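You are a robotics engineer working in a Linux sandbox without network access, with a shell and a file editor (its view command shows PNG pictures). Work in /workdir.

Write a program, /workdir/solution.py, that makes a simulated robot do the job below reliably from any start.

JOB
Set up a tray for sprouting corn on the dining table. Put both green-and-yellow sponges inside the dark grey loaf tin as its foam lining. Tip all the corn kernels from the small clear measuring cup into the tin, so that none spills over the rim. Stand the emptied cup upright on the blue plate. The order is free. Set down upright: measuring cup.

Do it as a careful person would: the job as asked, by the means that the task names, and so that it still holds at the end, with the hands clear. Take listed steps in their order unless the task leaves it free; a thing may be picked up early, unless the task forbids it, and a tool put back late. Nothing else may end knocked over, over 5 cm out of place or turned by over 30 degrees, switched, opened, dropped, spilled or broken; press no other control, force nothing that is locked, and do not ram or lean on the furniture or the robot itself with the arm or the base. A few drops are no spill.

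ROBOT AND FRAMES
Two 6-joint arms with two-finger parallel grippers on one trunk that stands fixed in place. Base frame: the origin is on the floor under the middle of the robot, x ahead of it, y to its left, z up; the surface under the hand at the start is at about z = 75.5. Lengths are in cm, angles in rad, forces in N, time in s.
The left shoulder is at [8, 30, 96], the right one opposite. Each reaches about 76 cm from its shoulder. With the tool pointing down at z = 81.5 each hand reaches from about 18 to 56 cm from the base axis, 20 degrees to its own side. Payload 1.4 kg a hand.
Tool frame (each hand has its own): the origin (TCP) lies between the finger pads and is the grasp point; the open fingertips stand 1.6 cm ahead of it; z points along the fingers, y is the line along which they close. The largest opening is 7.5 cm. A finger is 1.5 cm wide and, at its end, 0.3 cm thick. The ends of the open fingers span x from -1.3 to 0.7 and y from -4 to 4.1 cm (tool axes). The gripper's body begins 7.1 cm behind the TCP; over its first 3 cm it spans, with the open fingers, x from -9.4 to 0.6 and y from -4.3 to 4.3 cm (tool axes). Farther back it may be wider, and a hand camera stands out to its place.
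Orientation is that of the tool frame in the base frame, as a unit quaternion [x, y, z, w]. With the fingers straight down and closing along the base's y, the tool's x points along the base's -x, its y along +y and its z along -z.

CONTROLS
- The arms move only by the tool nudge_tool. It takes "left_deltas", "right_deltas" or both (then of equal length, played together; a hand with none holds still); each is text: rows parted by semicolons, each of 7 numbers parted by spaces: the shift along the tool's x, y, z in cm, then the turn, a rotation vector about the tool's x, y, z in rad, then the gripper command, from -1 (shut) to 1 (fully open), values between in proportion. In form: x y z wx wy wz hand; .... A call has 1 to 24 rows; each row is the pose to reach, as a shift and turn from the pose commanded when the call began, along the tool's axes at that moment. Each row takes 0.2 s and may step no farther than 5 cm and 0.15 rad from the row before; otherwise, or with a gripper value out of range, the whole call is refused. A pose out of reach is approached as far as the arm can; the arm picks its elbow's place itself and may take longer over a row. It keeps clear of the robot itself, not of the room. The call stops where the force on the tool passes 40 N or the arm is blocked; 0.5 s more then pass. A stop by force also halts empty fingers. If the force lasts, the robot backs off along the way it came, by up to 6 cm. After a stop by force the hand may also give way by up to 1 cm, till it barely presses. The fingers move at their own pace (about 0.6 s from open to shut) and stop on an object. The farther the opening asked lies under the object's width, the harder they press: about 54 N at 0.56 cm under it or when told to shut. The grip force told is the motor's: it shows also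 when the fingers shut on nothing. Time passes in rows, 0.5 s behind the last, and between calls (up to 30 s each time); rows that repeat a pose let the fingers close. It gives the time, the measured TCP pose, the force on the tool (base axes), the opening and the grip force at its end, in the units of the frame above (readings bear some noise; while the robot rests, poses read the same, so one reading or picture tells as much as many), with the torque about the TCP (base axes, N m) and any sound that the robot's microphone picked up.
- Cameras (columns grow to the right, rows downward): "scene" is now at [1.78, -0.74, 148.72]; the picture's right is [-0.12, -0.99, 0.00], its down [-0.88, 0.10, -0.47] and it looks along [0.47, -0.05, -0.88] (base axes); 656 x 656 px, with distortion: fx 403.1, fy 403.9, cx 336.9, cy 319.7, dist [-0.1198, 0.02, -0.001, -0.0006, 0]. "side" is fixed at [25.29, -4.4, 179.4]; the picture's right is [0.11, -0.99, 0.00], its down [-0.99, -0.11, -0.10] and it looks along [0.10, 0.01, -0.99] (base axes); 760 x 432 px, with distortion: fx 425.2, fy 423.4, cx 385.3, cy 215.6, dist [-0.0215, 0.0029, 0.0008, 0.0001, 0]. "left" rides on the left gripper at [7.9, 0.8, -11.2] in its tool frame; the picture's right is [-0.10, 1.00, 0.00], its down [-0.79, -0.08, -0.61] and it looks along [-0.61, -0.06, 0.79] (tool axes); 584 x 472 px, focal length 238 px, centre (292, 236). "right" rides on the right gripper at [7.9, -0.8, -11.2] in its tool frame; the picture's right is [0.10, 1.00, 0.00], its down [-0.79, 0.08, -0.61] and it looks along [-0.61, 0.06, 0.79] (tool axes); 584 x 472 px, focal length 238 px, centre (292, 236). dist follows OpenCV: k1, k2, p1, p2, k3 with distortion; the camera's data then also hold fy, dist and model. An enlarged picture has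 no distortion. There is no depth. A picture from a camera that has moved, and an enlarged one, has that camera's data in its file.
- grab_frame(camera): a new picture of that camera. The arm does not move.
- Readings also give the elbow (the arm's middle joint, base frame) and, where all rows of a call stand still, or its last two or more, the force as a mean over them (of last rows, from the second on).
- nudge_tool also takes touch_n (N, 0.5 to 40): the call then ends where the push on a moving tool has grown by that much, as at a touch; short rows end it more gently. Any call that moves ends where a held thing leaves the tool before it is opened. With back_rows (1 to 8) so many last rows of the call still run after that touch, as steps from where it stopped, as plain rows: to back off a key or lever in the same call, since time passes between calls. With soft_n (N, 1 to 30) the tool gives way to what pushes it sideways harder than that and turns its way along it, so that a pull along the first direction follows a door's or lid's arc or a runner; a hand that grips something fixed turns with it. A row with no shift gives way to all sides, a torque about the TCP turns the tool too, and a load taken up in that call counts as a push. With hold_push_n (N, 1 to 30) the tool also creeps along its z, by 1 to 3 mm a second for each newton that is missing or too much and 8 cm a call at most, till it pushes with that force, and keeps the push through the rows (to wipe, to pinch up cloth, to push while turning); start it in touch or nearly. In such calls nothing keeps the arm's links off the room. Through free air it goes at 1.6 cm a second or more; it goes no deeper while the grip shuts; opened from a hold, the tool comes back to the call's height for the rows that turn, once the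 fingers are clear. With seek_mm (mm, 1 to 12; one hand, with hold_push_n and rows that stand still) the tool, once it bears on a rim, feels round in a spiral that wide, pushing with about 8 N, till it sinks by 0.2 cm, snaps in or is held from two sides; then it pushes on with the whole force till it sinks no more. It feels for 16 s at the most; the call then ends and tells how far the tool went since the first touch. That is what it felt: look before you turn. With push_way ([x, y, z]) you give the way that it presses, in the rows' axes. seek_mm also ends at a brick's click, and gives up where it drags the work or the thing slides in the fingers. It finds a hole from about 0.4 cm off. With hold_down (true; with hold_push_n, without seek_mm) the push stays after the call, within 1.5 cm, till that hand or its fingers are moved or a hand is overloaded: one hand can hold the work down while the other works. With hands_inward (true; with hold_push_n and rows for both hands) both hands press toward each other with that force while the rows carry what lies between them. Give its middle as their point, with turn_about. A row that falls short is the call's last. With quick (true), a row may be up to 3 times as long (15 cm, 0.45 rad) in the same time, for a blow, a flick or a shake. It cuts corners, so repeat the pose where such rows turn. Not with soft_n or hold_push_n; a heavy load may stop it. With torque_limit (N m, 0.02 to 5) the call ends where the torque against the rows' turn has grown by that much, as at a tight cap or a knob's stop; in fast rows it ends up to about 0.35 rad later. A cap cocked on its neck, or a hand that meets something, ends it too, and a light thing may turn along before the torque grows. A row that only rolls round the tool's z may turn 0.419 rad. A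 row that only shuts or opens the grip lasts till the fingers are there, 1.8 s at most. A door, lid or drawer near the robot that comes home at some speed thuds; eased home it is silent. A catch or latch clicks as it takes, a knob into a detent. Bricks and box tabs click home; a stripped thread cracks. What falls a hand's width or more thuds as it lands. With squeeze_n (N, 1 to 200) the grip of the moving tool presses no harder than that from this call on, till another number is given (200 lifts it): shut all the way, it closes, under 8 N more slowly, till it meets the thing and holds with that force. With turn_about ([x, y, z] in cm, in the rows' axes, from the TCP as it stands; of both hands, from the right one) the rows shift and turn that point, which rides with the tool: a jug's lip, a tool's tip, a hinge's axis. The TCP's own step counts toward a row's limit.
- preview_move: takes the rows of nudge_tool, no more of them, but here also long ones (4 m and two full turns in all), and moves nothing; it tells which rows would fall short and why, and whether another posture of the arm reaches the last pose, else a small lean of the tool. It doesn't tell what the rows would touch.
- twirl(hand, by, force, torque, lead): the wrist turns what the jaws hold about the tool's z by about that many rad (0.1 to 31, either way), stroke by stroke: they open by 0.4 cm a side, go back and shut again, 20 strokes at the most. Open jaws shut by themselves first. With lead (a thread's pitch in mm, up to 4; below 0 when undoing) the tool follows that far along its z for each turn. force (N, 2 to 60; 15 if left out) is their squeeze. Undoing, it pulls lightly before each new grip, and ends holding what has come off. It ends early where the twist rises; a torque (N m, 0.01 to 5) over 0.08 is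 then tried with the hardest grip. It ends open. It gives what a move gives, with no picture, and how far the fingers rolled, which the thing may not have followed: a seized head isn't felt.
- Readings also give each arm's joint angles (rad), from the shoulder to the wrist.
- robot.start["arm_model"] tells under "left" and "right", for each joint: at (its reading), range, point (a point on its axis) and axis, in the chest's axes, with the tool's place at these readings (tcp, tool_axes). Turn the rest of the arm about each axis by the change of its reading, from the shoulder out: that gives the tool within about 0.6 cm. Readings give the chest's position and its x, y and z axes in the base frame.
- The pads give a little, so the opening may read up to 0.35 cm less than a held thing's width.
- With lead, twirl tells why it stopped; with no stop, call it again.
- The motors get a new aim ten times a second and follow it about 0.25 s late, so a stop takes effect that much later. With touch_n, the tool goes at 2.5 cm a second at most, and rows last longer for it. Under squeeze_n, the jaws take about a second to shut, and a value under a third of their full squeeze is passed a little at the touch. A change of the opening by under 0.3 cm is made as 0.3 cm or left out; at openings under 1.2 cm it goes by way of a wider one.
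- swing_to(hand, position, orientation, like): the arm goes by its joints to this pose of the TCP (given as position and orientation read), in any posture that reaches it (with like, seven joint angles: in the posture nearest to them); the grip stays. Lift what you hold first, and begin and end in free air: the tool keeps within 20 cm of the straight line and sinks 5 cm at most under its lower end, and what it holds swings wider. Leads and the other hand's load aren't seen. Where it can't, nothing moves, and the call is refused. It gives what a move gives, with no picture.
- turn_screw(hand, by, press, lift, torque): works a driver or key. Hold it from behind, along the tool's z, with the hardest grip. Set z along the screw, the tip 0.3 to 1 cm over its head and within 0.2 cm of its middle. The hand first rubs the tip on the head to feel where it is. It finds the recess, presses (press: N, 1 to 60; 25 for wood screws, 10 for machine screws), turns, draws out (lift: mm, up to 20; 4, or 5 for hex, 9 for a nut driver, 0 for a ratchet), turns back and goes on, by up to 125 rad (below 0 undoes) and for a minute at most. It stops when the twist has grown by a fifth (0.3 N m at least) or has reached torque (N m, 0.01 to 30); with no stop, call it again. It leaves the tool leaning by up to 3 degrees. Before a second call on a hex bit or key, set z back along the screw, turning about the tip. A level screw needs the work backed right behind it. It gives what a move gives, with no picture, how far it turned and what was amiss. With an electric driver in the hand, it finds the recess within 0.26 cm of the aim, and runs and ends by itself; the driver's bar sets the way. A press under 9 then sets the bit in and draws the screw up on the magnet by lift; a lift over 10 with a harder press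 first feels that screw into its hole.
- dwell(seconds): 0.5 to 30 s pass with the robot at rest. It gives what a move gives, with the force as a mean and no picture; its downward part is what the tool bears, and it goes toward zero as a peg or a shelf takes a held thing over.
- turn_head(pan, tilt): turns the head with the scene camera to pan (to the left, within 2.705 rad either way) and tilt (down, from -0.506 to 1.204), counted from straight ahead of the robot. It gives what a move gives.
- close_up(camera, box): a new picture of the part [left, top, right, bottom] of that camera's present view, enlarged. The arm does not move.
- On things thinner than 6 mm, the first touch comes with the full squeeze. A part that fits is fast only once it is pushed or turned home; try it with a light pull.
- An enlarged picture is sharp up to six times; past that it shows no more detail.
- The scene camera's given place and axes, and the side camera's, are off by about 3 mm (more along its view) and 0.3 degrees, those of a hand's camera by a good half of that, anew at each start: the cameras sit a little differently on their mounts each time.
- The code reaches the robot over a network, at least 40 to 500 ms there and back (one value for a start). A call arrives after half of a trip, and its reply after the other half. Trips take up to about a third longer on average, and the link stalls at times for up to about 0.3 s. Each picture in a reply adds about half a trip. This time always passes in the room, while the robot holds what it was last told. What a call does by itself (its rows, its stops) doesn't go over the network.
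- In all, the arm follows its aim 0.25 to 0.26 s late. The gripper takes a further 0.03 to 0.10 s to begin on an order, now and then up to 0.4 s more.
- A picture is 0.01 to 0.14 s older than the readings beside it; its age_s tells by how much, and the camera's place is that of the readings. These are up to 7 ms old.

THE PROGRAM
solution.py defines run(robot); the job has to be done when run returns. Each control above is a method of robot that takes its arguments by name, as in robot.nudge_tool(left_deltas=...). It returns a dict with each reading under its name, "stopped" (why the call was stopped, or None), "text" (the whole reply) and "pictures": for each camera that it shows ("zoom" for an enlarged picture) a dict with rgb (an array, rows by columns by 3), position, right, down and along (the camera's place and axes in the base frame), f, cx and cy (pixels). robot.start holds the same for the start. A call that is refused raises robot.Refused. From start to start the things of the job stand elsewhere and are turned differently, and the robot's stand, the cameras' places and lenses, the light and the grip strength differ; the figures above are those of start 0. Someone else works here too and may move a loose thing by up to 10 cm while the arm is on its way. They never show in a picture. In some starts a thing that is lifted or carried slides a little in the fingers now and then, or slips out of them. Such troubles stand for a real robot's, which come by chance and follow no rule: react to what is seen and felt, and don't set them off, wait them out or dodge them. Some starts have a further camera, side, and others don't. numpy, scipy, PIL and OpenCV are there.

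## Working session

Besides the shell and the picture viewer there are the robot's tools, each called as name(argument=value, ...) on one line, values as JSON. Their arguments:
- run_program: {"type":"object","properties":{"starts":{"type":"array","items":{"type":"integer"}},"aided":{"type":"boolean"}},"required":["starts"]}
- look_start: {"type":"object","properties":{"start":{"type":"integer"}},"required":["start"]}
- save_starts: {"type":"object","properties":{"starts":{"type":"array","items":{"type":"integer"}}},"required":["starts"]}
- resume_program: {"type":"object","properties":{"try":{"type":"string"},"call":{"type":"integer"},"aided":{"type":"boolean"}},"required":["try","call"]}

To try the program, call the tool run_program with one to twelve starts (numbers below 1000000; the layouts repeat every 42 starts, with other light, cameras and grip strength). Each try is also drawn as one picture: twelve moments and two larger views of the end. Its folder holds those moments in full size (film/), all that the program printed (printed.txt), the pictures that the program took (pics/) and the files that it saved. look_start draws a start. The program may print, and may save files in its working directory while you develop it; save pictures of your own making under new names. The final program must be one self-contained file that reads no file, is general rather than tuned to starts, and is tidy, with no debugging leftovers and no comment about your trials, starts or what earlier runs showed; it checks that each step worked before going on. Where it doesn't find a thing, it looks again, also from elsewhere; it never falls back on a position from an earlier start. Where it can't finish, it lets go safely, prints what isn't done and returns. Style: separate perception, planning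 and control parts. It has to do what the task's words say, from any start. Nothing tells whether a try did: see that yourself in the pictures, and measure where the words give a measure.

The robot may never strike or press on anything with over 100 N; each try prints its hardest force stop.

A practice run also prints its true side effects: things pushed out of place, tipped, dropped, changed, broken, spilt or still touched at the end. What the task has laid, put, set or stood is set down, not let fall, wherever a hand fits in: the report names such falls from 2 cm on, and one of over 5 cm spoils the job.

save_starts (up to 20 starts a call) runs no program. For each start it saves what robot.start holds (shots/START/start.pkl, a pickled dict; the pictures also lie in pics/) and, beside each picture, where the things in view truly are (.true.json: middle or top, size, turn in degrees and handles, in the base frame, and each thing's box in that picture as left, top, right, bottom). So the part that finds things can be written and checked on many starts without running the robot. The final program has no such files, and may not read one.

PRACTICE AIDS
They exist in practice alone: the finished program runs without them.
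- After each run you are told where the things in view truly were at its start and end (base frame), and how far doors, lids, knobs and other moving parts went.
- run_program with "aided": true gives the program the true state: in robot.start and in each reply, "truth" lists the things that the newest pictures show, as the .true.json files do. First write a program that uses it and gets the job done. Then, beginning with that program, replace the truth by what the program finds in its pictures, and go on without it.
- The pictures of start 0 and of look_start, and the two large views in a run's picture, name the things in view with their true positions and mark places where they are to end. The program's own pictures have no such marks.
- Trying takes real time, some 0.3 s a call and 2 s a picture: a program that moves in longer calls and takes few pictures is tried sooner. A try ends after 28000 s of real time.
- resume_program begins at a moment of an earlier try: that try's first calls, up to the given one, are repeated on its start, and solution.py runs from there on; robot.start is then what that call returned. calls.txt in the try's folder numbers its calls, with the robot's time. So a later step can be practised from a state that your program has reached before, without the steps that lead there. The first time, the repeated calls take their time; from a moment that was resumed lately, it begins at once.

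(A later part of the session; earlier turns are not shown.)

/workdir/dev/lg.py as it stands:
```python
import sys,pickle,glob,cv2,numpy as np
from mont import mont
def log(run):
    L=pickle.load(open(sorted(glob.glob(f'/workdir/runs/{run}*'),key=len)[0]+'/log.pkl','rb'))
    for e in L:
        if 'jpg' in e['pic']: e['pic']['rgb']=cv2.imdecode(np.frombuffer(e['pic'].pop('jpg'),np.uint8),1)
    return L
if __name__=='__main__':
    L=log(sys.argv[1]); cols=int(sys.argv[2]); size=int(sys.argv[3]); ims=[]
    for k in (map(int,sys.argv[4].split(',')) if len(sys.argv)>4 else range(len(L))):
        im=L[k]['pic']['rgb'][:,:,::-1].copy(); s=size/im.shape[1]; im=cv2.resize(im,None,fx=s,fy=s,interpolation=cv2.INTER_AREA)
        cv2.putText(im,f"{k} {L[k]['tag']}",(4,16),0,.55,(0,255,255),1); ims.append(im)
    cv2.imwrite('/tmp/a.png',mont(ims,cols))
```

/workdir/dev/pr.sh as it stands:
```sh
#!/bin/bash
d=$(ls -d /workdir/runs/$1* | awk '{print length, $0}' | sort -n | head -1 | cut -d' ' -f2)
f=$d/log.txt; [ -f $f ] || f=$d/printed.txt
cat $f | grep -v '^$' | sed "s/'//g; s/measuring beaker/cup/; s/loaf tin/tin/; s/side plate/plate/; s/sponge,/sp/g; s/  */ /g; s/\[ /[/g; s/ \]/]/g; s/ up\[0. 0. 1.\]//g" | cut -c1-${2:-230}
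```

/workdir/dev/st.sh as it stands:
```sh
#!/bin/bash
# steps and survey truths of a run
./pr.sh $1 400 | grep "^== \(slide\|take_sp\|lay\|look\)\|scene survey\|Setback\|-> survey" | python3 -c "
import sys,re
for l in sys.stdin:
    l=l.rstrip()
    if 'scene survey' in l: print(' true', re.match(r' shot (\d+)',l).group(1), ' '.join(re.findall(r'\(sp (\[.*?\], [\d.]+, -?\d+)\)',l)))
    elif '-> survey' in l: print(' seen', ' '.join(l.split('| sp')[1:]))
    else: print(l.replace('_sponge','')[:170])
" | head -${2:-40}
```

```bash
cd /workdir/dev; cat s4_ctl.py s5_job.py
```

```text
# ======================================================================================
# Control
# ======================================================================================

class Setback(Exception):
    """A step did not work out; the job looks again and plans anew."""


def difference(goal, pose):
    """The shift and turn, in base axes, that lead from a pose to a goal."""
    return np.r_[goal.at - pose.at, Rotation.from_matrix(goal.axes @ pose.axes.T).as_rotvec()]


def resample(path, step, turn):
    """Poses along a path after its first, evenly spaced by at most `step` cm and `turn` rad."""
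    turns = Rotation.from_matrix(path.axes)
    legs = np.maximum(np.linalg.norm(np.diff(path.at, axis=0), axis=1) / step,
                      (turns[1:] * turns[:-1].inv()).magnitude() / turn)
    progress = np.r_[0.0, np.cumsum(legs + 1e-6)]
    stops = np.linspace(0, progress[-1], int(np.ceil(progress[-1])) + 1)[1:]
    at = np.stack([np.interp(stops, progress, values) for values in path.at.T], -1)
    return Pose(at, Slerp(progress, turns)(stops).as_matrix())


class Arm:
    """Drives one arm. `tool` is where the hand is read to be, `aim` where it has been told to be."""
    FAST, STEADY, SLOW, POURING = (4.5, 0.12), (2.5, 0.1), (1.0, 0.05), (1.0, 0.035)   # cm and rad a row
    MOST_OFFSET = np.array([2.0, 2.0, 2.5, 0.08, 0.08, 0.08])

    def __init__(self, robot, side):
        self.robot, self.side = robot, side
        self.chain = Chain(side, robot.start["arm_model"][side], np.array(robot.start["chest position"], float))
        self.planner = Planner(self.chain)
        self.read(robot.start)
        self.aim, self.jaws, self.parked = self.tool, 1.0, False
        self.trail = []       # the aims since the jaws last moved

    def read(self, reply):
        def value(name):
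            return np.array(reply[f"{self.side}_{name}"], float)

        self.tool = Pose(value("position"), Rotation.from_quat(value("orientation")).as_matrix())
        self.q, self.force = value("joint angles"), value("ft_force")
        self.opening = float(value("gripper_width"))

    def _play(self, poses, **options):
        """Run the poses as rows, in as many calls as it takes."""
        while len(poses):
            local = self.aim.inv() @ poses[:24]
            rows = np.c_[local.at, Rotation.from_matrix(local.axes).as_rotvec(), np.full(len(local), self.jaws)]
            jumps = np.flatnonzero(np.linalg.norm(np.diff(rows[:, 3:6], axis=0), axis=1) > 0.148)
            count = jumps[0] + 1 if len(jumps) else len(rows)
            text = "; ".join(" ".join(f"{value:.4f}" for value in row) for row in rows[:count])
            try:
                reply = self.robot.nudge_tool(**{f"{self.side}_deltas": text}, **options)
            except self.robot.Refused as refusal:
                raise Setback(f"a move was refused: {refusal}") from refusal
            self.read(reply)
            if reply["stopped"]:
                self.aim = self.tool
                raise Setback(f"the {self.side} arm was stopped: {reply['stopped']}")
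            self.trail.append(poses[:count])
            self.aim, poses = poses[count - 1], poses[count:]
            if "out of reach" in reply["text"]:
                self.aim = self.tool
                poses = resample(Pose.chain([self.aim, poses]), *self.FAST) if len(poses) else poses

    def move(self, *parts, pace=STEADY):
        """Command the hand through poses or stacks of poses."""
        self._play(resample(Pose.chain([self.aim, *parts]), *pace))

    def track(self, *parts, pace=STEADY):
        """Like move, but making up for the sag and lag that the hand has now."""
        offset = np.clip(difference(self.aim, self.tool), -self.MOST_OFFSET, self.MOST_OFFSET)
        path = Pose.chain(parts)
        self.move(Pose(path.at + offset[:3], Rotation.from_rotvec(offset[3:]).as_matrix() @ path.axes), pace=pace)

    def settle(self, goal, tolerance=0.25, tries=3, pace=STEADY):
        """Bring the hand to a pose by its readings; tells by how much it still misses."""
        for _ in range(tries):
            self.track(goal, pace=pace)
            error = difference(goal, self.tool)
            miss = max(np.linalg.norm(error[:3]), 8.0 * np.linalg.norm(error[3:]))
            if miss < tolerance:
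                break
        return miss

    def lower_to_rest(self, depth):
        """Lower the hand till its load is borne and it stays behind, then ease off; tells whether that came to pass."""
        lag = max(difference(self.tool, self.aim)[2], 0.3)
        for _ in range(int(np.ceil(depth / 0.8))):
            self.move(self.aim.moved(-0.8 * UP), pace=self.SLOW)
            pressed = difference(self.tool, self.aim)[2] - lag
            if pressed > 0.9:
                self.move(self.aim.moved(pressed * UP), pace=self.SLOW)
                return True
        return False

    def set_jaws(self, opening, squeeze=None):
        jaws = 2.0 * opening / OPENING - 1.0
        if jaws != self.jaws:
            self.jaws, self.trail = jaws, []
            self._play(self.aim[None], **({} if squeeze is None else {"squeeze_n": squeeze}))

    @property
    def holds_something(self):
        return self.jaws < 0 and self.opening > 1.5

    def retrace(self):
        """Go back to where the jaws last moved."""
        self.move(*(poses[::-1] for poses in self.trail[::-1]))

    def wait(self, seconds):
        self.read(self.robot.dwell(seconds=seconds))

    def rise(self, height, pace=STEADY):
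        self.move(self.planner.raised(self.tool, height), pace=pace)

    def travel(self, world, goal, hull, pace=FAST):
        """Go to a tool pose through free air."""
        way = self.planner.route(world, self.q, self.chain.joints(goal)[0], hull)
        self.move(self.chain.tool(way[:-1]), goal, pace=pace)
        self.parked = False

    def fold(self):
        """From the start, draw the hand in and fold the arm up in its own plane."""
        way = np.concatenate([np.linspace(self.q, TUCK, 8)[1:], np.linspace(TUCK, REST, 8)[1:]])
        self.move(self.chain.tool(way), pace=self.FAST)
        self.parked = True

    def park(self, world):
        if not self.parked:
            self.travel(world, self.chain.tool(REST), hand_hull(self.opening))
            self.parked = True


# ======================================================================================
# The job
# ======================================================================================

SQUEEZE = 15.0


def expect(value, complaint):
    if value is None or value is False:
        raise Setback(complaint)
    return value


def in_place(sighting, name):
    expect(sighting is not None and not sighting.moved, f"{name} is not where it was")
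    return sighting


class Job:
    def __init__(self, robot):
        self.arms = {side: Arm(robot, side) for side in ("left", "right")}
        self.planners = {side: arm.planner for side, arm in self.arms.items()}
        self.eyes = Eyes(robot, list(self.arms.values()))
        self.world = World()
        self.slides = 0       # since a sponge was last carried

    def do(self):
        """Survey the table and do the next step, till all is done or the tries for it are used up."""
        tries = {self.advance_sponge: 12, self.empty_cup: 4}
        for arm in self.arms.values():
            arm.fold()
        for _ in range(sum(tries.values()) + 3):
            try:
                self.survey()
                step = next((step for step in self.open_steps() if tries[step]), None)
                if step is None:
                    break
                tries[step] -= 1
                step()
            except Setback as why:
                print(f"Setback: {why}.")
                self.let_go()
        for shortcoming in self.shortcomings():
            print(f"Not done: {shortcoming}.")

    def loose_sponges(self):
        return [s for s in self.world.sponges if not self.world.in_tin(s)]

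    def cup_is_done(self):
        return self.world.on_plate(self.world.cup) and not self.world.corn

    def open_steps(self):
        if self.world.tin and self.loose_sponges():
            yield self.advance_sponge
        if self.world.tin and self.world.cup and self.world.plate and not self.cup_is_done():
            yield self.empty_cup

    def shortcomings(self):
        texts = {self.advance_sponge: "a sponge is not in the tin", self.empty_cup: "the cup does not stand empty on the plate"}
        return [f"{name} was not found" for name in self.world.missing()] + [texts[step] for step in self.open_steps()]

    def survey(self):
        for arm in self.arms.values():
            arm.park(self.world)
        self.world = self.eyes.survey()
        if self.world.tin and len(self.world.sponges) < 2:
            self.look_round_tin()

    def look_round_tin(self):
        """Look with a hand camera for a sponge that the head cannot see."""
        arm = self.by_distance(self.world.tin.at)[0]
        arm.travel(self.world, expect(arm.planner.lookout(self.world), "no way to look round the tin"), hand_hull(arm.opening))
        known = self.world.sponges
        found = [s for s in self.eyes.sponges_round(arm, self.world.tin) if all(np.linalg.norm(s.at - k.at) > 4.0 for k in known)]
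        self.world = replace(self.world, sponges=(*known, *found)[:2])
        arm.park(self.world)

    def let_go(self):
        """Put what is still held back where it was taken, and lift the hands clear."""
        for arm in self.arms.values():
            if not arm.parked:
                with suppress(Setback):
                    if arm.holds_something:
                        arm.retrace()
                with suppress(Setback):
                    if arm.holds_something:
                        arm.set_jaws(OPENING)
                    arm.rise(HOVER)

    def by_distance(self, place):
        return sorted(self.arms.values(), key=lambda arm: arm.planner.distance(place))

    # ---- sponges ----

    def advance_sponge(self):
        """Carry a sponge into the tin, or first slide it to where it can be taken."""
        for sponge in sorted(self.loose_sponges(), key=lambda s: min(p.distance(s.at) for p in self.planners.values())):
            side, plan = sponge_plan(self.planners, self.world, sponge, 1.0 + 0.5 * self.slides)
            self.slides = self.slides + 1 if isinstance(plan, Slide) else 0
            if isinstance(plan, Slide):
                return self.slide_sponge(self.arms[side], sponge, plan)
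            if plan is not None:
                return self.lay_sponge(self.arms[side], self.take_sponge(self.arms[side], sponge, plan))
        raise Setback("a sponge is out of reach")

    def slide_sponge(self, arm, sponge, slide):
        arm.set_jaws(0.0)
        arm.travel(self.world, slide.tools[0], hand_hull(0.0))
        seen = in_place(self.eyes.sponge(arm, sponge), "a sponge")
        arm.settle(seen.corrected(slide.tools[1]).moved(0.0 if slide.from_above else 2.5 * UP), 0.4, 2)
        seen = in_place(self.eyes.sponge(arm, sponge, seen) or seen, "a sponge")
        tools = seen.corrected(slide.tools)
        if slide.from_above:
            arm.track(tools[2].moved(-DRAG_DEPTH * UP), pace=arm.SLOW)
            arm.move(tools[3:].moved(arm.aim.at - tools.at[2]), pace=arm.SLOW)
        else:
            arm.settle(tools[1], 0.4, 2)
            arm.track(tools[2:], pace=arm.SLOW)
            arm.move(arm.tool.moved(1.2 * unit(tools.at[-2] - tools.at[-1])))
        arm.rise(HOVER)

    def straddle(self, arm, sponge, grip):
        """Lower the open fingers beside a sponge in stages, each only when they are seen to be in line with it."""
        heights, stage = (GRIP_DEPTH + 0.8, GRIP_DEPTH - 0.8, 0.0), 0
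        seen = in_place(self.eyes.sponge(arm, sponge), "a sponge")
        for _ in range(8):
            arm.settle(seen.corrected(grip).moved(heights[stage] * UP), 0.3, 1, arm.SLOW if stage else arm.STEADY)
            seen = in_place(self.eyes.sponge(arm, sponge, seen), "a sponge")
            miss = (arm.tool.at - seen.corrected(grip).at) @ seen.upright.axes
            if abs(miss[1]) > (0.3, 0.55, 0.9)[stage]:
                stage = 0
            elif stage < 2:
                stage += 1
            elif miss[2] < 0.6:
                return arm.tool.inv() @ seen.seen
        raise Setback("the fingers did not get round a sponge")

    def take_sponge(self, arm, sponge, grip):
        """Lift a sponge; tells its pose in the hand."""
        arm.set_jaws(OPENING)
        arm.travel(self.world, grip.moved(HOVER * UP), hand_hull(OPENING))
        self.straddle(arm, sponge, grip)
        arm.set_jaws(0.0, SQUEEZE)
        self.world = self.world.without(sponge)
        arm.rise(TIN_HEIGHT + 3.0)
        expect(arm.holds_something, "a sponge did not come up with the hand")
        return expect(self.eyes.held_sponge(arm, grip.inv() @ sponge), "a sponge is not held as it should be")

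    def lay_sponge(self, arm, held):
        for _ in range(3):
            tool = expect(lining_pose(self.planners, arm.side, self.world, held), "no way to lay the sponge as it is held")
            hull = np.concatenate([hand_hull(2 * SPONGE[1]), carried(sponge_hull(), held)])
            arm.travel(self.world, arm.planner.raised(tool, TIN_HEIGHT + 2.5)[-1], hull, arm.STEADY)
            tin = expect(self.eyes.tin(arm, held.outer(SPONGE_BODY), self.world.tin), "the tin is not where it was")
            planned, held = held, self.eyes.held_sponge(arm, held) or held
            if not tin.moved and np.linalg.norm(held.at - planned.at) < 1.0:
                break
            self.world = self.world.with_tin(levelled(tin.upright, TABLE))
        else:
            raise Setback("the tin or the sponge does not stay in place")
        tool = tool.moved((tool @ planned).at - (tool @ held).at)
        over_rim = (TABLE + TIN_HEIGHT + SPONGE[2] + 0.5 - (tool @ held).at[2]) * UP
        arm.settle(tin.corrected(tool.moved(over_rim)), 0.4, 2)
        again = self.eyes.tin(arm, held.outer(SPONGE_BODY), self.world.tin)
        tin = in_place(again or tin, "the tin")
        arm.settle(tin.corrected(tool.moved(over_rim / 2)), 0.5, 1, arm.SLOW)
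        arm.settle(tin.corrected(tool), 0.5, 2, arm.SLOW)
        arm.set_jaws(RELEASE_OPENING)
        arm.rise(TIN_HEIGHT + 1.0, arm.SLOW)

    # ---- cup ----

    def empty_cup(self):
        for arm in self.by_distance(self.world.cup.at):
            _, grip, cup = arm.planner.best_cup_plan(self.world)
            if grip is not None:
                self.take_cup(arm, grip, cup)
                self.pour(arm, grip)
                return self.stand_cup(arm, grip)
        raise Setback("the cup is out of reach")

    def grip_now(self, arm, grip):
        """The grip on the cup: as it was taken, unless the cup is seen to have slid."""
        expect(arm.holds_something, "the cup is not in the hand")
        held = self.eyes.held_cup(arm, grip.inv())
        slip = np.zeros(6) if held is None else difference(held.inv(), grip)
        return held.inv() if np.linalg.norm(slip[:3]) > 1.3 or np.linalg.norm(slip[3:]) > deg(9) else grip

    def carry_plan(self, arm, plan, grip, complaint):
        """Plan the held cup's next way by its present grip, else by the one it was taken with: that grip and the plan."""
        for grip in (self.grip_now(arm, grip), grip):
            found = plan(self.world, levelled(arm.tool @ grip.inv()), grip)
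            if found is not None:
                return grip, *found
        raise Setback(complaint)

    def take_cup(self, arm, grip, cup):
        arm.set_jaws(OPENING)
        arm.travel(self.world, (cup @ grip).moved(9.0 * UP), hand_hull(OPENING))
        seen = in_place(self.eyes.cup(arm, cup), "the cup")
        for height in (5.0, 0.0, 0.0):
            arm.settle(seen.corrected(cup @ grip).moved(height * UP), 0.4, 2)
            seen = in_place(self.eyes.cup(arm, cup, seen), "the cup")
            if np.linalg.norm(seen.corrected(cup @ grip).at - arm.tool.at) < 0.5:
                break
        arm.set_jaws(0.0, SQUEEZE)
        expect(abs(arm.opening - 4.7) < 0.8, "the fingers did not shut on the cup")
        self.world = replace(self.world, cup=None)
        arm.rise(CARRY_HEIGHT - cup.at[2])

    def pour(self, arm, taken):
        for _ in range(3):
            grip, way, cups = self.carry_plan(arm, arm.planner.best_pour, taken, "no way to pour")
            arm.move(way @ grip)
            tin = expect(self.eyes.tin(arm, grip.inv().outer(CUP_BODY), self.world.tin), "the tin is not where it was")
            if not tin.moved:
                break
            self.world = self.world.with_tin(levelled(tin.upright, TABLE))
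        else:
            raise Setback("the tin does not stay in place")
        tools = levelled(tin.upright, TABLE) @ self.world.tin.inv() @ cups @ grip
        flowing = np.flatnonzero(POUR_TILTS > deg(75))
        arm.track(tools[:flowing[0]])
        for pair in flowing.reshape(-1, 2):
            arm.track(tools[pair], pace=arm.POURING)
        arm.wait(0.5)
        arm.track(tools[[-2, -1, -2, -1, -1]], pace=arm.FAST)
        arm.wait(1.0)
        arm.track(tools[::-1])

    def stand_cup(self, arm, taken):
        for _ in range(3):
            grip, way, cup = self.carry_plan(arm, arm.planner.to_plate, taken, "no way to the plate")
            load = grip.inv().outer(CUP_BODY)
            arm.move(way @ grip)
            plate = expect(self.eyes.plate(arm, load, self.world.plate), "the plate is not where it was")
            if not plate.moved:
                break
            self.world = replace(self.world, plate=levelled(plate.upright, TABLE))
        else:
            raise Setback("the plate does not stay in place")
        arm.settle(plate.corrected(cup @ grip).moved(4.0 * UP), 0.5, 2)
        plate = in_place(self.eyes.plate(arm, load, self.world.plate) or plate, "the plate")
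        arm.settle(plate.corrected(cup @ self.grip_now(arm, taken)).moved(1.3 * UP), 0.5, 1, arm.SLOW)
        expect(arm.lower_to_rest(4.5), "the cup did not come to rest on the plate")
        arm.set_jaws(OPENING)
        arm.rise(9.0)


def run(robot):
    Job(robot).do()
```

```bash
cd /workdir/dev; cat d_aid.py replay.py offline.py t16.py t22.py; ls /workdir/runs; nproc
```

```text
import pickle, traceback, sys, time as _time
np.set_printoptions(precision=2, suppress=True, linewidth=200)
LOG = []
def t_things(r):
    t = r.get('truth') or []
    return t if isinstance(t, list) else t['things']
def t_yaw(t):
    c = np.array(t['corners'])[:, :2]
    e = sorted([c[(i+1) % 4]-c[i] for i in range(4)], key=lambda v: -np.linalg.norm(v))
    return np.arctan2(e[0][1], e[0][0])
def t_brief(th):
    return [(t['name'], t['centre'], t.get('tilt', t.get('top_z')), round(np.degrees(t_yaw(t))) if 'corners' in t else t.get('yaw')) for t in th if t['name'] in ('sponge', 'loaf tin', 'measuring beaker', 'side plate')]
def pk(p): return None if p is None else (p.at, p.axes)
def show(p):
    if p is None: return 'None'
    if isinstance(p, Sighting): return f'seen {show(p.seen)} upright {p.upright.at} shift {p.upright.at - p.known.at} moved {p.moved}'
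    if isinstance(p, Pose): return f'{p.at} yaw{np.degrees(p.yaw):.0f} up{p.axes[:, 2]}'
    if isinstance(p, World): return f'tin {show(p.tin)} | plate {show(p.plate)} | cup {show(p.cup)} corn {p.corn} | ' + ' | '.join('sp ' + show(s) for s in p.sponges)
    if isinstance(p, tuple): return '(' + ', '.join(show(x) for x in p) + ')'
    if isinstance(p, Slide): return f'Slide above={p.from_above} from {p.tools.at[2]} to {p.tools.at[-1]} end {show(p.end)}'
    return str(p)[:60]
TAG = ['start', {}]
STORY = []
OUT = open('log.txt', 'w')
_print0 = print
def print(*a, **k):
    if a and isinstance(a[0], str) and a[0].startswith(('Setback', 'Not done', '== ')): STORY.append(a[0].replace('== ', '').replace('_sponge', '').replace('Setback:', '!!'))
    _print0(*a, file=OUT)
class Spy:
    def __init__(self, robot): self.r = robot; self.arms = []; self.eyes = None
    def __getattr__(self, name):
        f = getattr(self.r, name)
        if name in ('grab_frame', 'close_up'):
            def g(**k):
                r = f(**k)
                cam, pic = next(iter(r['pictures'].items())) if len(r['pictures']) == 1 else (('zoom', r['pictures']['zoom']) if name == 'close_up' else (k['camera'], r['pictures'][k['camera']]))
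                pic = dict(pic); pic['jpg'] = cv2.imencode('.png', pic.pop('rgb'))[1].tobytes()
                LOG.append(dict(tag=TAG[0], args=TAG[1], cam=cam, pic=pic, truth=t_things(r), gains=getattr(self.eyes, 'gains', None),
                                arms={a.side: dict(tool=pk(a.tool), q=a.q, opening=a.opening) for a in self.arms}))
                print('  shot', len(LOG)-1, cam, TAG[0], t_brief(t_things(r)) if cam != 'zoom' else '')
                return r
            return g
        return f
def wrap_method(cls, name, tag=False):
    f0 = getattr(cls, name)
    def f(self, *a, **k):
        if tag: TAG[:] = [name, [pk(x) if isinstance(x, Pose) else (pk(x.known), pk(x.seen), pk(x.tool)) if isinstance(x, Sighting) else x if isinstance(x, np.ndarray) else None for x in a]]
        t0 = _time.process_time()
        if not tag: print(f'== {name}', show(tuple(x for x in a if isinstance(x, (Pose, Slide)))))
        r = f0(self, *a, **k)
        if tag: print(f'   -> {name} ({_time.process_time()-t0:.1f}s)', show(r))
        return r
    setattr(cls, name, f)
for _n in ('survey', 'sponges_round', 'sponge', 'cup', 'tin', 'plate', 'held_sponge', 'held_cup'): wrap_method(Eyes, _n, True)
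for _n in ('look_round_tin', 'let_go', 'slide_sponge', 'take_sponge', 'lay_sponge', 'take_cup', 'pour', 'stand_cup'): wrap_method(Job, _n)
_best_fit0 = best_fit
def best_fit(fits, least):
    fits = list(fits)
    if fits and TAG[0] != 'survey': print('     fits', [(round(float(f.support), 2), round(float(f.in_sight), 2)) for f in fits][:4])
    return _best_fit0(fits, least)
_play0 = Arm._play
def _play(self, poses, **o):
    try: _play0(self, poses, **o)
    finally:
        d = difference(self.tool, self.aim)
        print(f' t{self.now:.1f} {self.side} n{len(poses)} at{self.tool.at} off{d[:3]} {np.degrees(d[3:]).round(1)} F{self.force} w{self.opening} gf{self.gf} room{self.chain.joints(self.aim)[1]:.2f}')
Arm._play = _play
_read0 = Arm.read
def _read(self, r):
    _read0(self, r); self.now = r['time']; self.gf = r[self.side+'_gripper_force']
    if r.get('stopped') or 'sound' in r.get('text', '') or 'reach' in r.get('text', ''):
        print('   TEXT', ' / '.join(l for l in r['text'].split('\n') if not l.startswith(('left_', 'right_', 'chest', 'head', 'time', 'truth')))[:300])
Arm.read = _read
_einit0 = Eyes.__init__
def _einit(self, robot, arms):
    robot.arms = arms; robot.eyes = self; _einit0(self, robot, arms)
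Eyes.__init__ = _einit
_run0 = run
def run(robot):
    try: _run0(Spy(robot))
    except Exception as e: traceback.print_exc(file=OUT); STORY.append('CRASH ' + repr(e))
    finally:
        pickle.dump(LOG, open('log.pkl', 'wb'))
        OUT.close(); _print0(' '.join(w for i, w in enumerate(STORY) if STORY[max(i-2, 0):i].count(w) == 0 or w == 'slide'))
from offline import *
from lg import log
PL=planners()
class FakeArm:
    def __init__(s,side,d): s.side=side; s.tool=Pose(*d['tool']); s.q=d['q']; s.opening=d['opening']; s.chain=PL[side].chain; s.planner=PL[side]
class Replay(Eyes):
    """Eyes that replay a log from entry k on; close-ups are cut out of the last scene picture when the log has none that fits."""
    def __init__(s,L,k):
        s.L,s.k=L,k; e=L[k]; s.gains=e['gains']; s.arms=[FakeArm(n,d) for n,d in e['arms'].items()]; s.head=(0,0); s.robot=s; s.arm={a.side:a for a in s.arms}
    def grab(s,camera):
        while s.L[s.k]['cam']!=camera: s.k+=1
        s.k+=1; return s.L[s.k-1]['pic']
    def turn_head(s,**k): pass
    def close_view(s,view,point,size=210):
        k=s.k
        while k<len(s.L) and s.L[k]['cam']=='zoom':
            v=s.head_view(s.L[k]['pic'])
            if (np.abs(v.project(point)-328)<250).all(): return v
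            k+=1
        print('no zoom for',point); return view
def world_at(L,k):
    e=Replay(L,k); v=e.head_view(); return map_table(v,e.add_missing(World(),v))
import sys,time,pickle
src=''.join(open(f'/workdir/dev/{n}.py').read() for n in ('s0_head','s1_geom','s2_see','s3_plan'))
exec(compile(src,'all','exec'))
from mont import load
from tab2 import things,spyaw
np.set_printoptions(precision=2,suppress=True,linewidth=200)
def truth_world(th):
    w=World(); sp=[]; cyl=[]
    for t in th:
        c=t['centre']; n=t['name']
        if n=='loaf tin': w.tin=Pose.flat(c[0],c[1],TABLE,deg(t['yaw']))
        elif n=='side plate': w.plate=Pose.flat(c[0],c[1],TABLE)
        elif n=='measuring beaker': w.cup=Pose.flat(c[0],c[1],t['foot_top_z'][0])
        elif n=='sponge': sp.append(Pose.flat(c[0],c[1],c[2],spyaw(t)[0]))
        elif n=='serving turntable': cyl.append((c[0],c[1],13.2,78.3)); tt=np.array(c)
        else:
            cyl.append((c[0],c[1],t['size'][0]/2,t['foot_top_z'][1]))
            if n=='salt shaker': ty=deg(t['yaw'])
    w.sponges=tuple(sp)
    # room frame from the turntable: table edges
    ty={0:deg(-135),1:deg(-90),2:deg(-180)}[0 if -35<tt[1]<0 else 1 if tt[1]>0 else 2]
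    fr=Pose.flat(tt[0],tt[1],TABLE,ty+np.pi/2)
    g=fr@Pose.flat(-12,40,0); cyl.append((g.at[0],g.at[1],3.3,84.5))
    corner=np.array([0,-90,TABLE]); P=np.stack(np.meshgrid(np.arange(120),np.arange(200),np.arange(20),indexing='ij'),-1)+corner
    d=np.min([box_distance(np.stack([np.hypot(P[...,0]-x,P[...,1]-y),P[...,2]-z+20],-1),[r,20]) for x,y,r,z in cyl],0)
    w.clutter=Field(d,corner)
    L=fr.inner(P[:,:,0].astype(float)); w.top=Field(np.minimum(L[...,0]+44,L[...,1]+35),corner[:2])
    return w
def planners():
    m=load(0)['arm_model']; return {s:Planner(Chain(s,m[s],np.array([0,0,96.]))) for s in('left','right')}
def describe(pl,t):
    q,room=pl.chain.joints(t); return f"at{t.at} tilt{np.degrees(np.arccos(-t.axes[2,2])):.0f} room{room:.2f}"
from mont import mont
def tool_of(r,side): return Pose(np.array(r[side+'_position']),Rotation.from_quat(r[side+'_orientation']).as_matrix())
def canvas(v): return np.clip(v.rgb[:,:,::-1],0,255).astype(np.uint8).copy()
def hull_draw(im,v,P,col=(0,255,255)):
    h=cv2.convexHull(np.clip(v.project(P)*16,-1e6,1e6).astype(np.int32)); cv2.polylines(im,[h],True,col,1,cv2.LINE_AA,4)
def mask_draw(im,m,col): im[m&~ndimage.binary_erosion(m)]=col
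from offline import *
PL=planners()
for s in (map(int,sys.argv[1:]) if len(sys.argv)>1 else range(42)):
    w=truth_world(things(s)); o=[]
    for n in range(8):
        loose=sorted([p for p in w.sponges if not w.in_tin(p)],key=lambda s:min(p.distance(s.at) for p in PL.values()))
        if not loose: break
        t0=time.time()
        for sp in loose:
            side,plan=sponge_plan(PL,w,sp,1.0+0.4*sum('carry' not in x for x in o))
            if plan is not None: break
        if plan is None: o.append('STUCK'); break
        if isinstance(plan,Slide):
            w.sponges=(plan.end,)+w.without(sp).sponges
            o.append(f"{side[0]} {'drag' if plan.from_above else 'push'} {(plan.end.at-sp.at)[:2].round()} {np.degrees(wrap(plan.end.yaw-sp.yaw)):.0f} ({time.time()-t0:.1f}s)")
        else:
            held=plan.inv()@sp; w=w.without(sp); tool=lining_pose(PL,side,w,held)
            if tool is None: o.append('NO LAY'); break
            end=tool@held; loc=w.tin.inv()@end
            hc=(lambda r:(r[1][:,None]+r[2][side]).min(0))(lining_costs(PL,w)); o.append(f"{side[0]} carry {PL[side].best_grip(w,sp,hc)[0]:.1f}/{hc.min():.1f} tilt{np.degrees(np.arccos(-plan.axes[2,2])):.0f} u{loc.at[0]:.0f} yaw{np.degrees(wrap(loc.yaw,np.pi)):.0f} z{loc.at[2]:.1f} ({time.time()-t0:.1f}s)")
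            w.sponges=w.sponges+(levelled(end,TABLE+2.3),)
    print(s,' | '.join(o),flush=True)
from offline import *
PL=planners()
print([p.chain.root for p in PL.values()])
rows=[]
for s in range(42):
    w=truth_world(things(s)); o=[]
    for sp in sorted(w.sponges,key=lambda s:min(p.distance(s.at) for p in PL.values())):
        side=min(PL,key=lambda k:PL[k].distance(sp.at)); p=PL[side]
        b=np.arctan2(*(sp.at-p.chain.root)[1::-1]); loc=w.tin.inv()@sp
        g=(w.without(sp).things_distance(sp.outer(sponge_hull()[:,:3]))-0.6).min()
        o.append(f"{side[0]} d{p.distance(sp.at):.0f} rel{np.degrees(wrap(sp.yaw-b,np.pi)):4.0f} gap{g:4.1f} ({sp.at[0]:.0f},{sp.at[1]:.0f})")
    rows.append((max(min(p.distance(x.at) for p in PL.values()) for x in w.sponges),f"{s:2d} tin({w.tin.at[0]:.0f},{w.tin.at[1]:.0f},{np.degrees(w.tin.yaw):.0f}) "+' | '.join(o)))
for d,r in sorted(rows): 
    if d>52: print(r)
p=PL['left']; w=World()
# max reach of a fingertip on a sponge's top
for roll in (0,45,60,85,105,130):
    out=[]
    for pitch in (45,50,55,58,62,66,70,75):
        best=0
        for sw in (-20,-10,0,10,20):
            r=np.arange(50,80,0.25); ax=tool_axes(deg(sw),deg(pitch))@rot(Z,deg(roll))
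            tips=p.chain.root*[1,1,0]+np.c_[r,0*r,0*r+78.5]
            T=Pose(tips-ax@FINGERTIP,np.repeat(ax[None],len(r),0))
            room,gap=p.measure(w,T,hand_hull(0.))
            ok=(room>0.06)&(gap>0.6)
            if ok.any(): best=max(best,r[ok].max())
        out.append(f"{pitch}:{best:.1f}")
    print('roll',roll,out)
for pitch in (30,35,40,45,50):
    r=np.arange(40,80,0.25); sp=Pose.flat(p.chain.root[0]+r,p.chain.root[1]+0*r,77.1,0*r)
    T=p.sponge_grips(sp,0*r,0*r+deg(pitch),0*r-3,0*r); room,gap=p.measure(w,T,hand_hull(7.5)); print(pitch,r[room>0.06].max(),gap[0])
004_start0
005_start0
006_start1
006_start2
007_start1
007_start2
009_start2
010_start11
010_start17
010_start18
010_start24
010_start26
010_start3
010_start34
010_start4
010_start40
010_start5
010_start6
010_start9
011_start2
012_start0
012_start1
012_start12
012_start25
013_start26
013_start6
014_start6
015_start12
015_start17
015_start18
015_start24
015_start25
015_start3
015_start40
015_start5
2
```

```bash
cd /workdir/dev; for r in 5 17 18 24 25; do echo "--- $r"; ./st.sh 015_start$r 40; done; ls /workdir/runs/015_start5 /workdir/runs/015_start5/film
```

```text
--- 5
 true 3 [58.4, -7.2, 77.1], 78.7, 120 [77.5, -29.1, 77.1], 78.7, 175
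 seen  [59.42 -7.88 77.1] yaw120   [78.79 -30.06 77.1] yaw-3
== slide ([59.42 -7.88 77.1] yaw120, Slide above=False from [54.89 -4.91 78.4] to [54.87 -10.43 78.4] end [60.51 -10.55 77.1] yaw155)
 true 7 [59.5, -7.6, 77.1], 78.7, -41 [77.5, -29.1, 77.1], 78.7, 175
 seen  [60.5 -8.21 77.1] yaw137   [78.81 -30.06 77.1] yaw-3
== take ([60.5 -8.21 77.1] yaw137, [60.5 -8.21 78.42] yaw132 up[0.56 -0.43 -0.7])
== lay ([1.45 -0.11 1.4] yaw0 up[-0.72 0.09 -0.68])
 true 19 [49.1, -22.8, 80.6], 85.4, 95 [77.5, -29.1, 77.1], 78.7, 175
 true 21 [49.1, -22.8, 80.6], 85.4, 95 [77.5, -29.1, 77.1], 78.7, 175
 seen  [78.85 -29.68 77.1] yaw-3   [52.1 -23.06 79.43] yaw98 up[0.99 0.14 -0.03]
== slide ([78.85 -29.68 77.1] yaw-3, Slide above=True from [76.8 -30.77 79.5] to [73.15 -34.04 79.5] end [75.87 -32.35 77.1] yaw-3)
 true 24 [49.1, -22.8, 80.6], 85.4, 95 [74.9, -30.7, 77.1], 78.7, -16
 true 26 [49.1, -22.8, 80.6], 85.4, 95 [74.9, -30.7, 77.1], 78.7, -16
 seen  [76.46 -31.34 77.1] yaw165   [52.11 -23.09 79.43] yaw98 up[0.99 0.13 -0.02]
== slide ([76.46 -31.34 77.1] yaw165, Slide above=True from [73.93 -31.05 79.72] to [68.51 -40.51 79.72] end [71.49 -40.02 77.1] yaw165)
 true 29 [49.1, -22.8, 80.6], 85.4, 95 [70.6, -37.6, 77.1], 78.7, 166
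 true 31 [49.1, -22.8, 80.6], 85.4, 95 [70.6, -37.6, 77.1], 78.7, 166
 seen  [71.75 -38.24 77.1] yaw167   [52.09 -23.08 79.43] yaw98 up[0.99 0.14 -0.03]
== slide ([71.75 -38.24 77.1] yaw167, Slide above=True from [70.44 -36.63 80.] to [69.33 -41.4 80.] end [70.84 -42.14 77.1] yaw167)
 true 34 [49.1, -22.8, 80.6], 85.4, 95 [70.9, -39.9, 77.1], 78.7, -172
 true 36 [49.1, -22.8, 80.6], 85.4, 95 [70.9, -39.9, 77.1], 78.7, -172
 seen  [72.02 -40.55 77.1] yaw10   [52.09 -23.08 79.43] yaw98 up[0.99 0.14 -0.02]
== take ([72.02 -40.55 77.1] yaw10, [69.07 -41.07 78.47] yaw-166 up[0.64 0.05 -0.76])
== lay ([-1.45 0.12 3.05] yaw-180 up[-0.64 -0.09 -0.76])
 true 48 [49.1, -22.8, 80.6], 85.4, 95 [61.1, -24.1, 77.5], 79.1, 0
 true 50 [49.1, -22.8, 80.6], 85.4, 95 [61.1, -24.1, 77.5], 79.1, 0
 true 51 [49.1, -22.8, 80.6], 85.4, 95 [61.1, -24.1, 77.5], 79.1, 0
 seen  [62.17 -24.93 77.87] yaw2 up[-0.04 0.02 1.]
== look_round_tin ()
 true 62 [53.8, -22.4, 79.5], 83.0, -176 [61.1, -24.1, 77.5], 79.1, -179
 true 65 [53.8, -22.4, 79.5], 83.0, -176 [61.1, -24.1, 77.5], 79.1, -179
 true 66 [53.8, -22.4, 79.5], 83.0, -176 [61.1, -24.1, 77.5], 79.1, -179
 seen  [62.3 -25.05 77.83] yaw3 up[-0.02 0. 1.]
== look_round_tin ()
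--- 17
 true 3 [47.4, 3.0, 77.1], 78.7, 38 [73.7, 13.3, 77.1], 78.7, 67
 seen  [47.41 3.04 77.1] yaw39   [73.7 13.45 77.1] yaw66
== take ([47.41 3.04 77.1] yaw39, [47.41 3.04 78.31] yaw-141 up[0.5 0.41 -0.77])
== lay ([1.07 -0. 1.41] yaw-180 up[-0.62 -0. -0.78])
 true 14 [63.4, -1.4, 78.1], 80.3, -38 [73.7, 13.3, 77.1], 78.7, 67
 seen  [64.37 -1.62 77.85] yaw145 up[-0.04 -0.05 1.]   [73.7 13.46 77.1] yaw66
== slide ([73.7 13.46 77.1] yaw66, Slide above=False from [72.72 18.76 77.92] to [67.07 13.44 77.92] end [72.04 9.77 77.1] yaw116)
 true 18 [63.4, -1.4, 78.1], 80.3, -38 [72.8, 11.0, 77.1], 78.7, 114
 seen  [64.36 -1.61 77.85] yaw146 up[-0.04 -0.06 1.]   [72.85 11.08 77.1] yaw117
== slide ([72.85 11.08 77.1] yaw117, Slide above=True from [70.84 12.74 79.77] to [61.69 18.66 79.77] end [64.45 16.51 77.1] yaw117)
 true 22 [63.4, -1.4, 78.1], 80.3, -38 [63.3, 12.2, 77.1], 78.7, 72
 true 24 [63.4, -1.4, 78.1], 80.3, -38 [63.3, 12.2, 77.1], 78.7, 72
 true 25 [63.4, -1.4, 78.1], 80.3, -38 [63.3, 12.2, 77.1], 78.7, 72
 seen  [64.37 -1.61 77.85] yaw146 up[-0.04 -0.06 1.]
== look_round_tin ()
 true 36 [63.4, -1.4, 78.1], 80.3, -38 [63.3, 12.2, 77.1], 78.7, 72
 true 38 [63.4, -1.4, 78.1], 80.3, -38 [63.3, 12.2, 77.1], 78.7, 72
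 true 39 [63.4, -1.4, 78.1], 80.3, -38 [63.3, 12.2, 77.1], 78.7, 72
 seen  [64.36 -1.61 77.85] yaw145 up[-0.03 -0.05 1.]
== look_round_tin ()
--- 18
 true 3 [45.5, 5.7, 77.1], 78.7, -34 [79.8, 16.8, 77.1], 78.7, 66
 seen  [45.49 5.82 77.1] yaw146   [79.51 16.95 77.1] yaw64
== take ([45.49 5.82 77.1] yaw146, [45.49 5.82 78.19] yaw146 up[0.64 -0.42 -0.64])
== lay ([1.61 -0. 0.6] yaw-0 up[-0.8 0. -0.6])
 true 13 [70.8, -1.1, 80.2], 84.5, 136 [79.8, 16.8, 77.1], 78.7, 66
 seen  [79.51 16.95 77.1] yaw64   [74.12 -0.96 77.92] yaw157 up[-0.08 0.01 1.]
== slide ([79.51 16.95 77.1] yaw64, Slide above=False from [74.32 13.42 77.56] to [76.12 23.11 77.56] end [82.32 21.26 77.1] yaw-1)
 true 17 [70.8, -1.1, 80.2], 84.5, 136 [82.8, 20.1, 77.1], 78.7, -1
 seen  [82.48 20.18 77.1] yaw-1   [74.09 -0.92 77.89] yaw157 up[-0.08 0.01 1.]
== slide ([82.48 20.18 77.1] yaw-1, Slide above=True from [79.68 20.83 79.5] to [69.21 23.85 79.5] end [72.87 22.95 77.1] yaw-1)
 true 21 [70.8, -1.1, 80.2], 84.5, 136 [76.7, 20.8, 80.2], 85.0, 72
 seen  [78.21 21.15 78.75] yaw49 up[0.75 -0.66 0.]   [74.13 -0.95 77.91] yaw157 up[-0.08 0.01 1.]
== slide ([78.21 21.15 78.75] yaw49 up[0.75 -0.66 0.], Slide above=False from [74.85 21.9 81.49] to [78.6 18.6 81.49] end [81.97 17.85 77.1] yaw49)
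Setback: a sponge is not where it was.
 true 24 [70.8, -1.1, 80.2], 84.5, 136 [76.7, 20.8, 80.2], 85.0, 72
 seen  [78.2 21.15 78.75] yaw49 up[0.75 -0.66 0.]   [74.59 -1.08 77.85] yaw158 up[-0.06 0. 1.]
== slide ([78.2 21.15 78.75] yaw49 up[0.75 -0.66 0.], Slide above=False from [74.83 21.91 81.49] to [78.58 18.6 81.49] end [81.95 17.85 77.1] yaw49)
Setback: a sponge is not where it was.
 true 27 [70.8, -1.1, 80.2], 84.5, 136 [76.7, 20.8, 80.2], 85.0, 72
 seen  [78.21 21.13 78.75] yaw49 up[0.75 -0.66 0.]   [74.12 -0.94 77.92] yaw157 up[-0.08 0.01 1.]
== slide ([78.21 21.13 78.75] yaw49 up[0.75 -0.66 0.], Slide above=False from [74.84 21.89 81.49] to [78.6 18.58 81.49] end [81.96 17.83 77.1] yaw49)
Setback: a sponge is not where it was.
 true 30 [70.8, -1.1, 80.2], 84.5, 136 [76.7, 20.8, 80.2], 85.0, 72
 seen  [78.17 21.13 78.75] yaw49 up[0.75 -0.66 0.]   [74.12 -0.95 77.91] yaw157 up[-0.08 0.01 1.]
== slide ([78.17 21.13 78.75] yaw49 up[0.75 -0.66 0.], Slide above=False from [74.81 21.88 81.49] to [78.56 18.58 81.49] end [81.93 17.82 77.1] yaw49)
Setback: a sponge is not where it was.
 true 33 [70.8, -1.1, 80.2], 84.5, 136 [76.7, 20.8, 80.2], 85.0, 72
 seen  [78.2 21.13 78.75] yaw49 up[0.75 -0.66 0.]   [74.19 -0.97 77.92] yaw157 up[-0.08 0.01 1.]
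== slide ([78.2 21.13 78.75] yaw49 up[0.75 -0.66 0.], Slide above=False from [74.83 21.89 81.49] to [78.58 18.58 81.49] end [81.95 17.83 77.1] yaw49)
Setback: a sponge is not where it was.
 true 36 [70.8, -1.1, 80.2], 84.5, 136 [76.7, 20.8, 80.2], 85.0, 72
 seen  [78.24 21.15 78.75] yaw49 up[0.75 -0.66 0.]   [74.14 -0.95 77.91] yaw157 up[-0.08 0.01 1.]
== slide ([78.24 21.15 78.75] yaw49 up[0.75 -0.66 0.], Slide above=False from [74.87 21.9 81.49] to [78.63 18.6 81.49] end [81.99 17.84 77.1] yaw49)
Setback: a sponge is not where it was.
 true 39 [70.8, -1.1, 80.2], 84.5, 136 [76.7, 20.8, 80.2], 85.0, 72
 seen  [78.19 21.14 78.75] yaw49 up[0.75 -0.66 0.]   [74.15 -0.95 77.91] yaw157 up[-0.08 0.01 1.]
== slide ([78.19 21.14 78.75] yaw49 up[0.75 -0.66 0.], Slide above=False from [74.82 21.89 81.49] to [78.57 18.59 81.49] end [81.94 17.83 77.1] yaw49)
Setback: a sponge is not where it was.
 true 42 [70.8, -1.1, 80.2], 84.5, 136 [76.7, 20.8, 80.2], 85.0, 72
 seen  [78.22 21.15 78.75] yaw49 up[0.75 -0.66 0.]   [74.14 -0.95 77.92] yaw157 up[-0.08 0.01 1.]
--- 24
 true 3 [60.2, -8.9, 77.1], 78.7, -145 [79.1, -32.9, 77.1], 78.7, 128
 seen  [79.94 -33.01 77.1] yaw126   [60.71 -8.81 77.1] yaw34
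== take ([60.71 -8.81 77.1] yaw34, [59.06 -9.93 78.56] yaw-144 up[0.39 0.17 -0.9])
== lay ([-0.45 0.13 2.26] yaw-180 up[-0.45 -0.09 -0.89])
 true 13 [56.5, -22.5, 80.4], 84.9, 89 [79.1, -32.9, 77.1], 78.7, 128
 seen  [79.93 -33. 77.1] yaw126   [57.83 -22.58 79.48] yaw26 up[0.45 -0.89 0.11]
--- 25
 true 3 [58.3, -6.2, 77.1], 78.7, 115 [76.1, -36.6, 77.1], 78.7, 74
 seen  [57.62 -6.52 77.1] yaw116   [75.14 -36.71 77.1] yaw75
== slide ([57.62 -6.52 77.1] yaw116, Slide above=False from [53.34 -3.3 78.4] to [52.93 -8.8 78.4] end [58.53 -9.25 77.1] yaw151)
 true 7 [59.4, -7.1, 77.1], 78.7, 150 [76.1, -36.6, 77.1], 78.7, 74
 seen  [58.71 -7.32 77.1] yaw150   [75.14 -36.69 77.1] yaw75
== take ([58.71 -7.32 77.1] yaw150, [58.71 -7.32 78.31] yaw150 up[0.55 -0.32 -0.77])
== lay ([0.75 -0. 1.28] yaw-0 up[-0.63 0. -0.78])
 true 17 [52.5, -24.0, 78.1], 79.8, 90 [76.1, -36.6, 77.1], 78.7, 74
 seen  [75.14 -36.7 77.1] yaw75   [52.29 -24.54 77.81] yaw91 up[-0.11 0. 0.99]
== slide ([75.14 -36.7 77.1] yaw75, Slide above=False from [71.3 -40.46 78.24] to [69.86 -35.13 78.24] end [75.52 -33.85 77.1] yaw40)
 true 21 [52.5, -24.0, 78.1], 79.8, 90 [76.9, -36.1, 77.1], 78.7, 63
 seen  [75.98 -36.11 77.1] yaw61   [52.28 -24.53 77.81] yaw91 up[-0.11 0. 0.99]
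== slide ([75.98 -36.11 77.1] yaw61, Slide above=True from [74.59 -35.84 79.72] to [63.69 -36.1 79.72] end [65.98 -36.34 77.1] yaw61)
 true 25 [52.5, -24.0, 78.1], 79.8, 90 [73.5, -35.3, 78.8], 82.0, -101
 seen  [52.29 -24.53 77.81] yaw91 up[-0.11 0. 0.99]   [74.9 -36.66 77.1] yaw72
== slide ([74.9 -36.66 77.1] yaw72, Slide above=False from [70.78 -40.24 78.2] to [69.64 -34.84 78.2] end [75.43 -33.83 77.1] yaw37)
 true 29 [52.5, -24.0, 78.1], 79.8, 90 [74.8, -32.4, 78.8], 82.0, -148
 seen  [74.05 -32.67 78.75] yaw30 up[0.5 -0.86 0.]   [52.27 -24.53 77.81] yaw92 up[-0.1 0. 0.99]
Setback: a sponge is out of reach.
 true 31 [52.5, -24.0, 78.1], 79.8, 90 [74.8, -32.4, 78.8], 82.0, -148
 seen  [74.08 -32.67 78.75] yaw30 up[0.5 -0.87 0.]   [52.28 -24.55 77.81] yaw91 up[-0.1 0.01 0.99]
Setback: a sponge is out of reach.
 true 33 [52.5, -24.0, 78.1], 79.8, 90 [74.8, -32.4, 78.8], 82.0, -148
 seen  [74.05 -32.67 78.75] yaw30 up[0.5 -0.87 0.]   [52.29 -24.53 77.81] yaw92 up[-0.1 0. 0.99]
Setback: a sponge is out of reach.
 true 35 [52.5, -24.0, 78.1], 79.8, 90 [74.8, -32.4, 78.8], 82.0, -148
 seen  [74.09 -32.67 78.75] yaw30 up[0.5 -0.87 0.]   [52.28 -24.54 77.81] yaw91 up[-0.1 0. 0.99]
Setback: a sponge is out of reach.
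 true 37 [52.5, -24.0, 78.1], 79.8, 90 [74.8, -32.4, 78.8], 82.0, -148
 seen  [74.01 -32.66 78.75] yaw30 up[0.5 -0.86 0.]   [52.29 -24.53 77.81] yaw91 up[-0.11 0. 0.99]
Setback: a sponge is out of reach.
 true 39 [52.5, -24.0, 78.1], 79.8, 90 [74.8, -32.4, 78.8], 82.0, -148
 seen  [74.06 -32.67 78.75] yaw30 up[0.5 -0.87 0.]   [52.28 -24.53 77.81] yaw92 up[-0.1 0. 0.99]
Setback: a sponge is out of reach.
 true 41 [52.5, -24.0, 78.1], 79.8, 90 [74.8, -32.4, 78.8], 82.0, -148
 seen  [74.02 -32.66 78.75] yaw30 up[0.5 -0.86 0.]   [52.28 -24.53 77.81] yaw91 up[-0.11 0. 0.99]
Setback: a sponge is out of reach.
 true 43 [52.5, -24.0, 78.1], 79.8, 90 [74.8, -32.4, 78.8], 82.0, -148
 seen  [74.05 -32.67 78.75] yaw30 up[0.5 -0.86 0.]   [52.28 -24.53 77.81] yaw91 up[-0.1 -0. 0.99]
 true 54 [52.5, -24.0, 78.1], 79.8, 90 [74.8, -32.4, 78.8], 82.0, -148
/workdir/runs/015_start5:
calls.txt
film
film.png
log.pkl
log.txt
pics
printed.txt
solution.py

/workdir/runs/015_start5/film:
00_0s.png
01_17s.png
02_40s.png
03_65s.png
04_94s.png
05_114s.png
06_139s.png
07_164s.png
08_195s.png
09_220s.png
10_273s.png
11_287s.png
```

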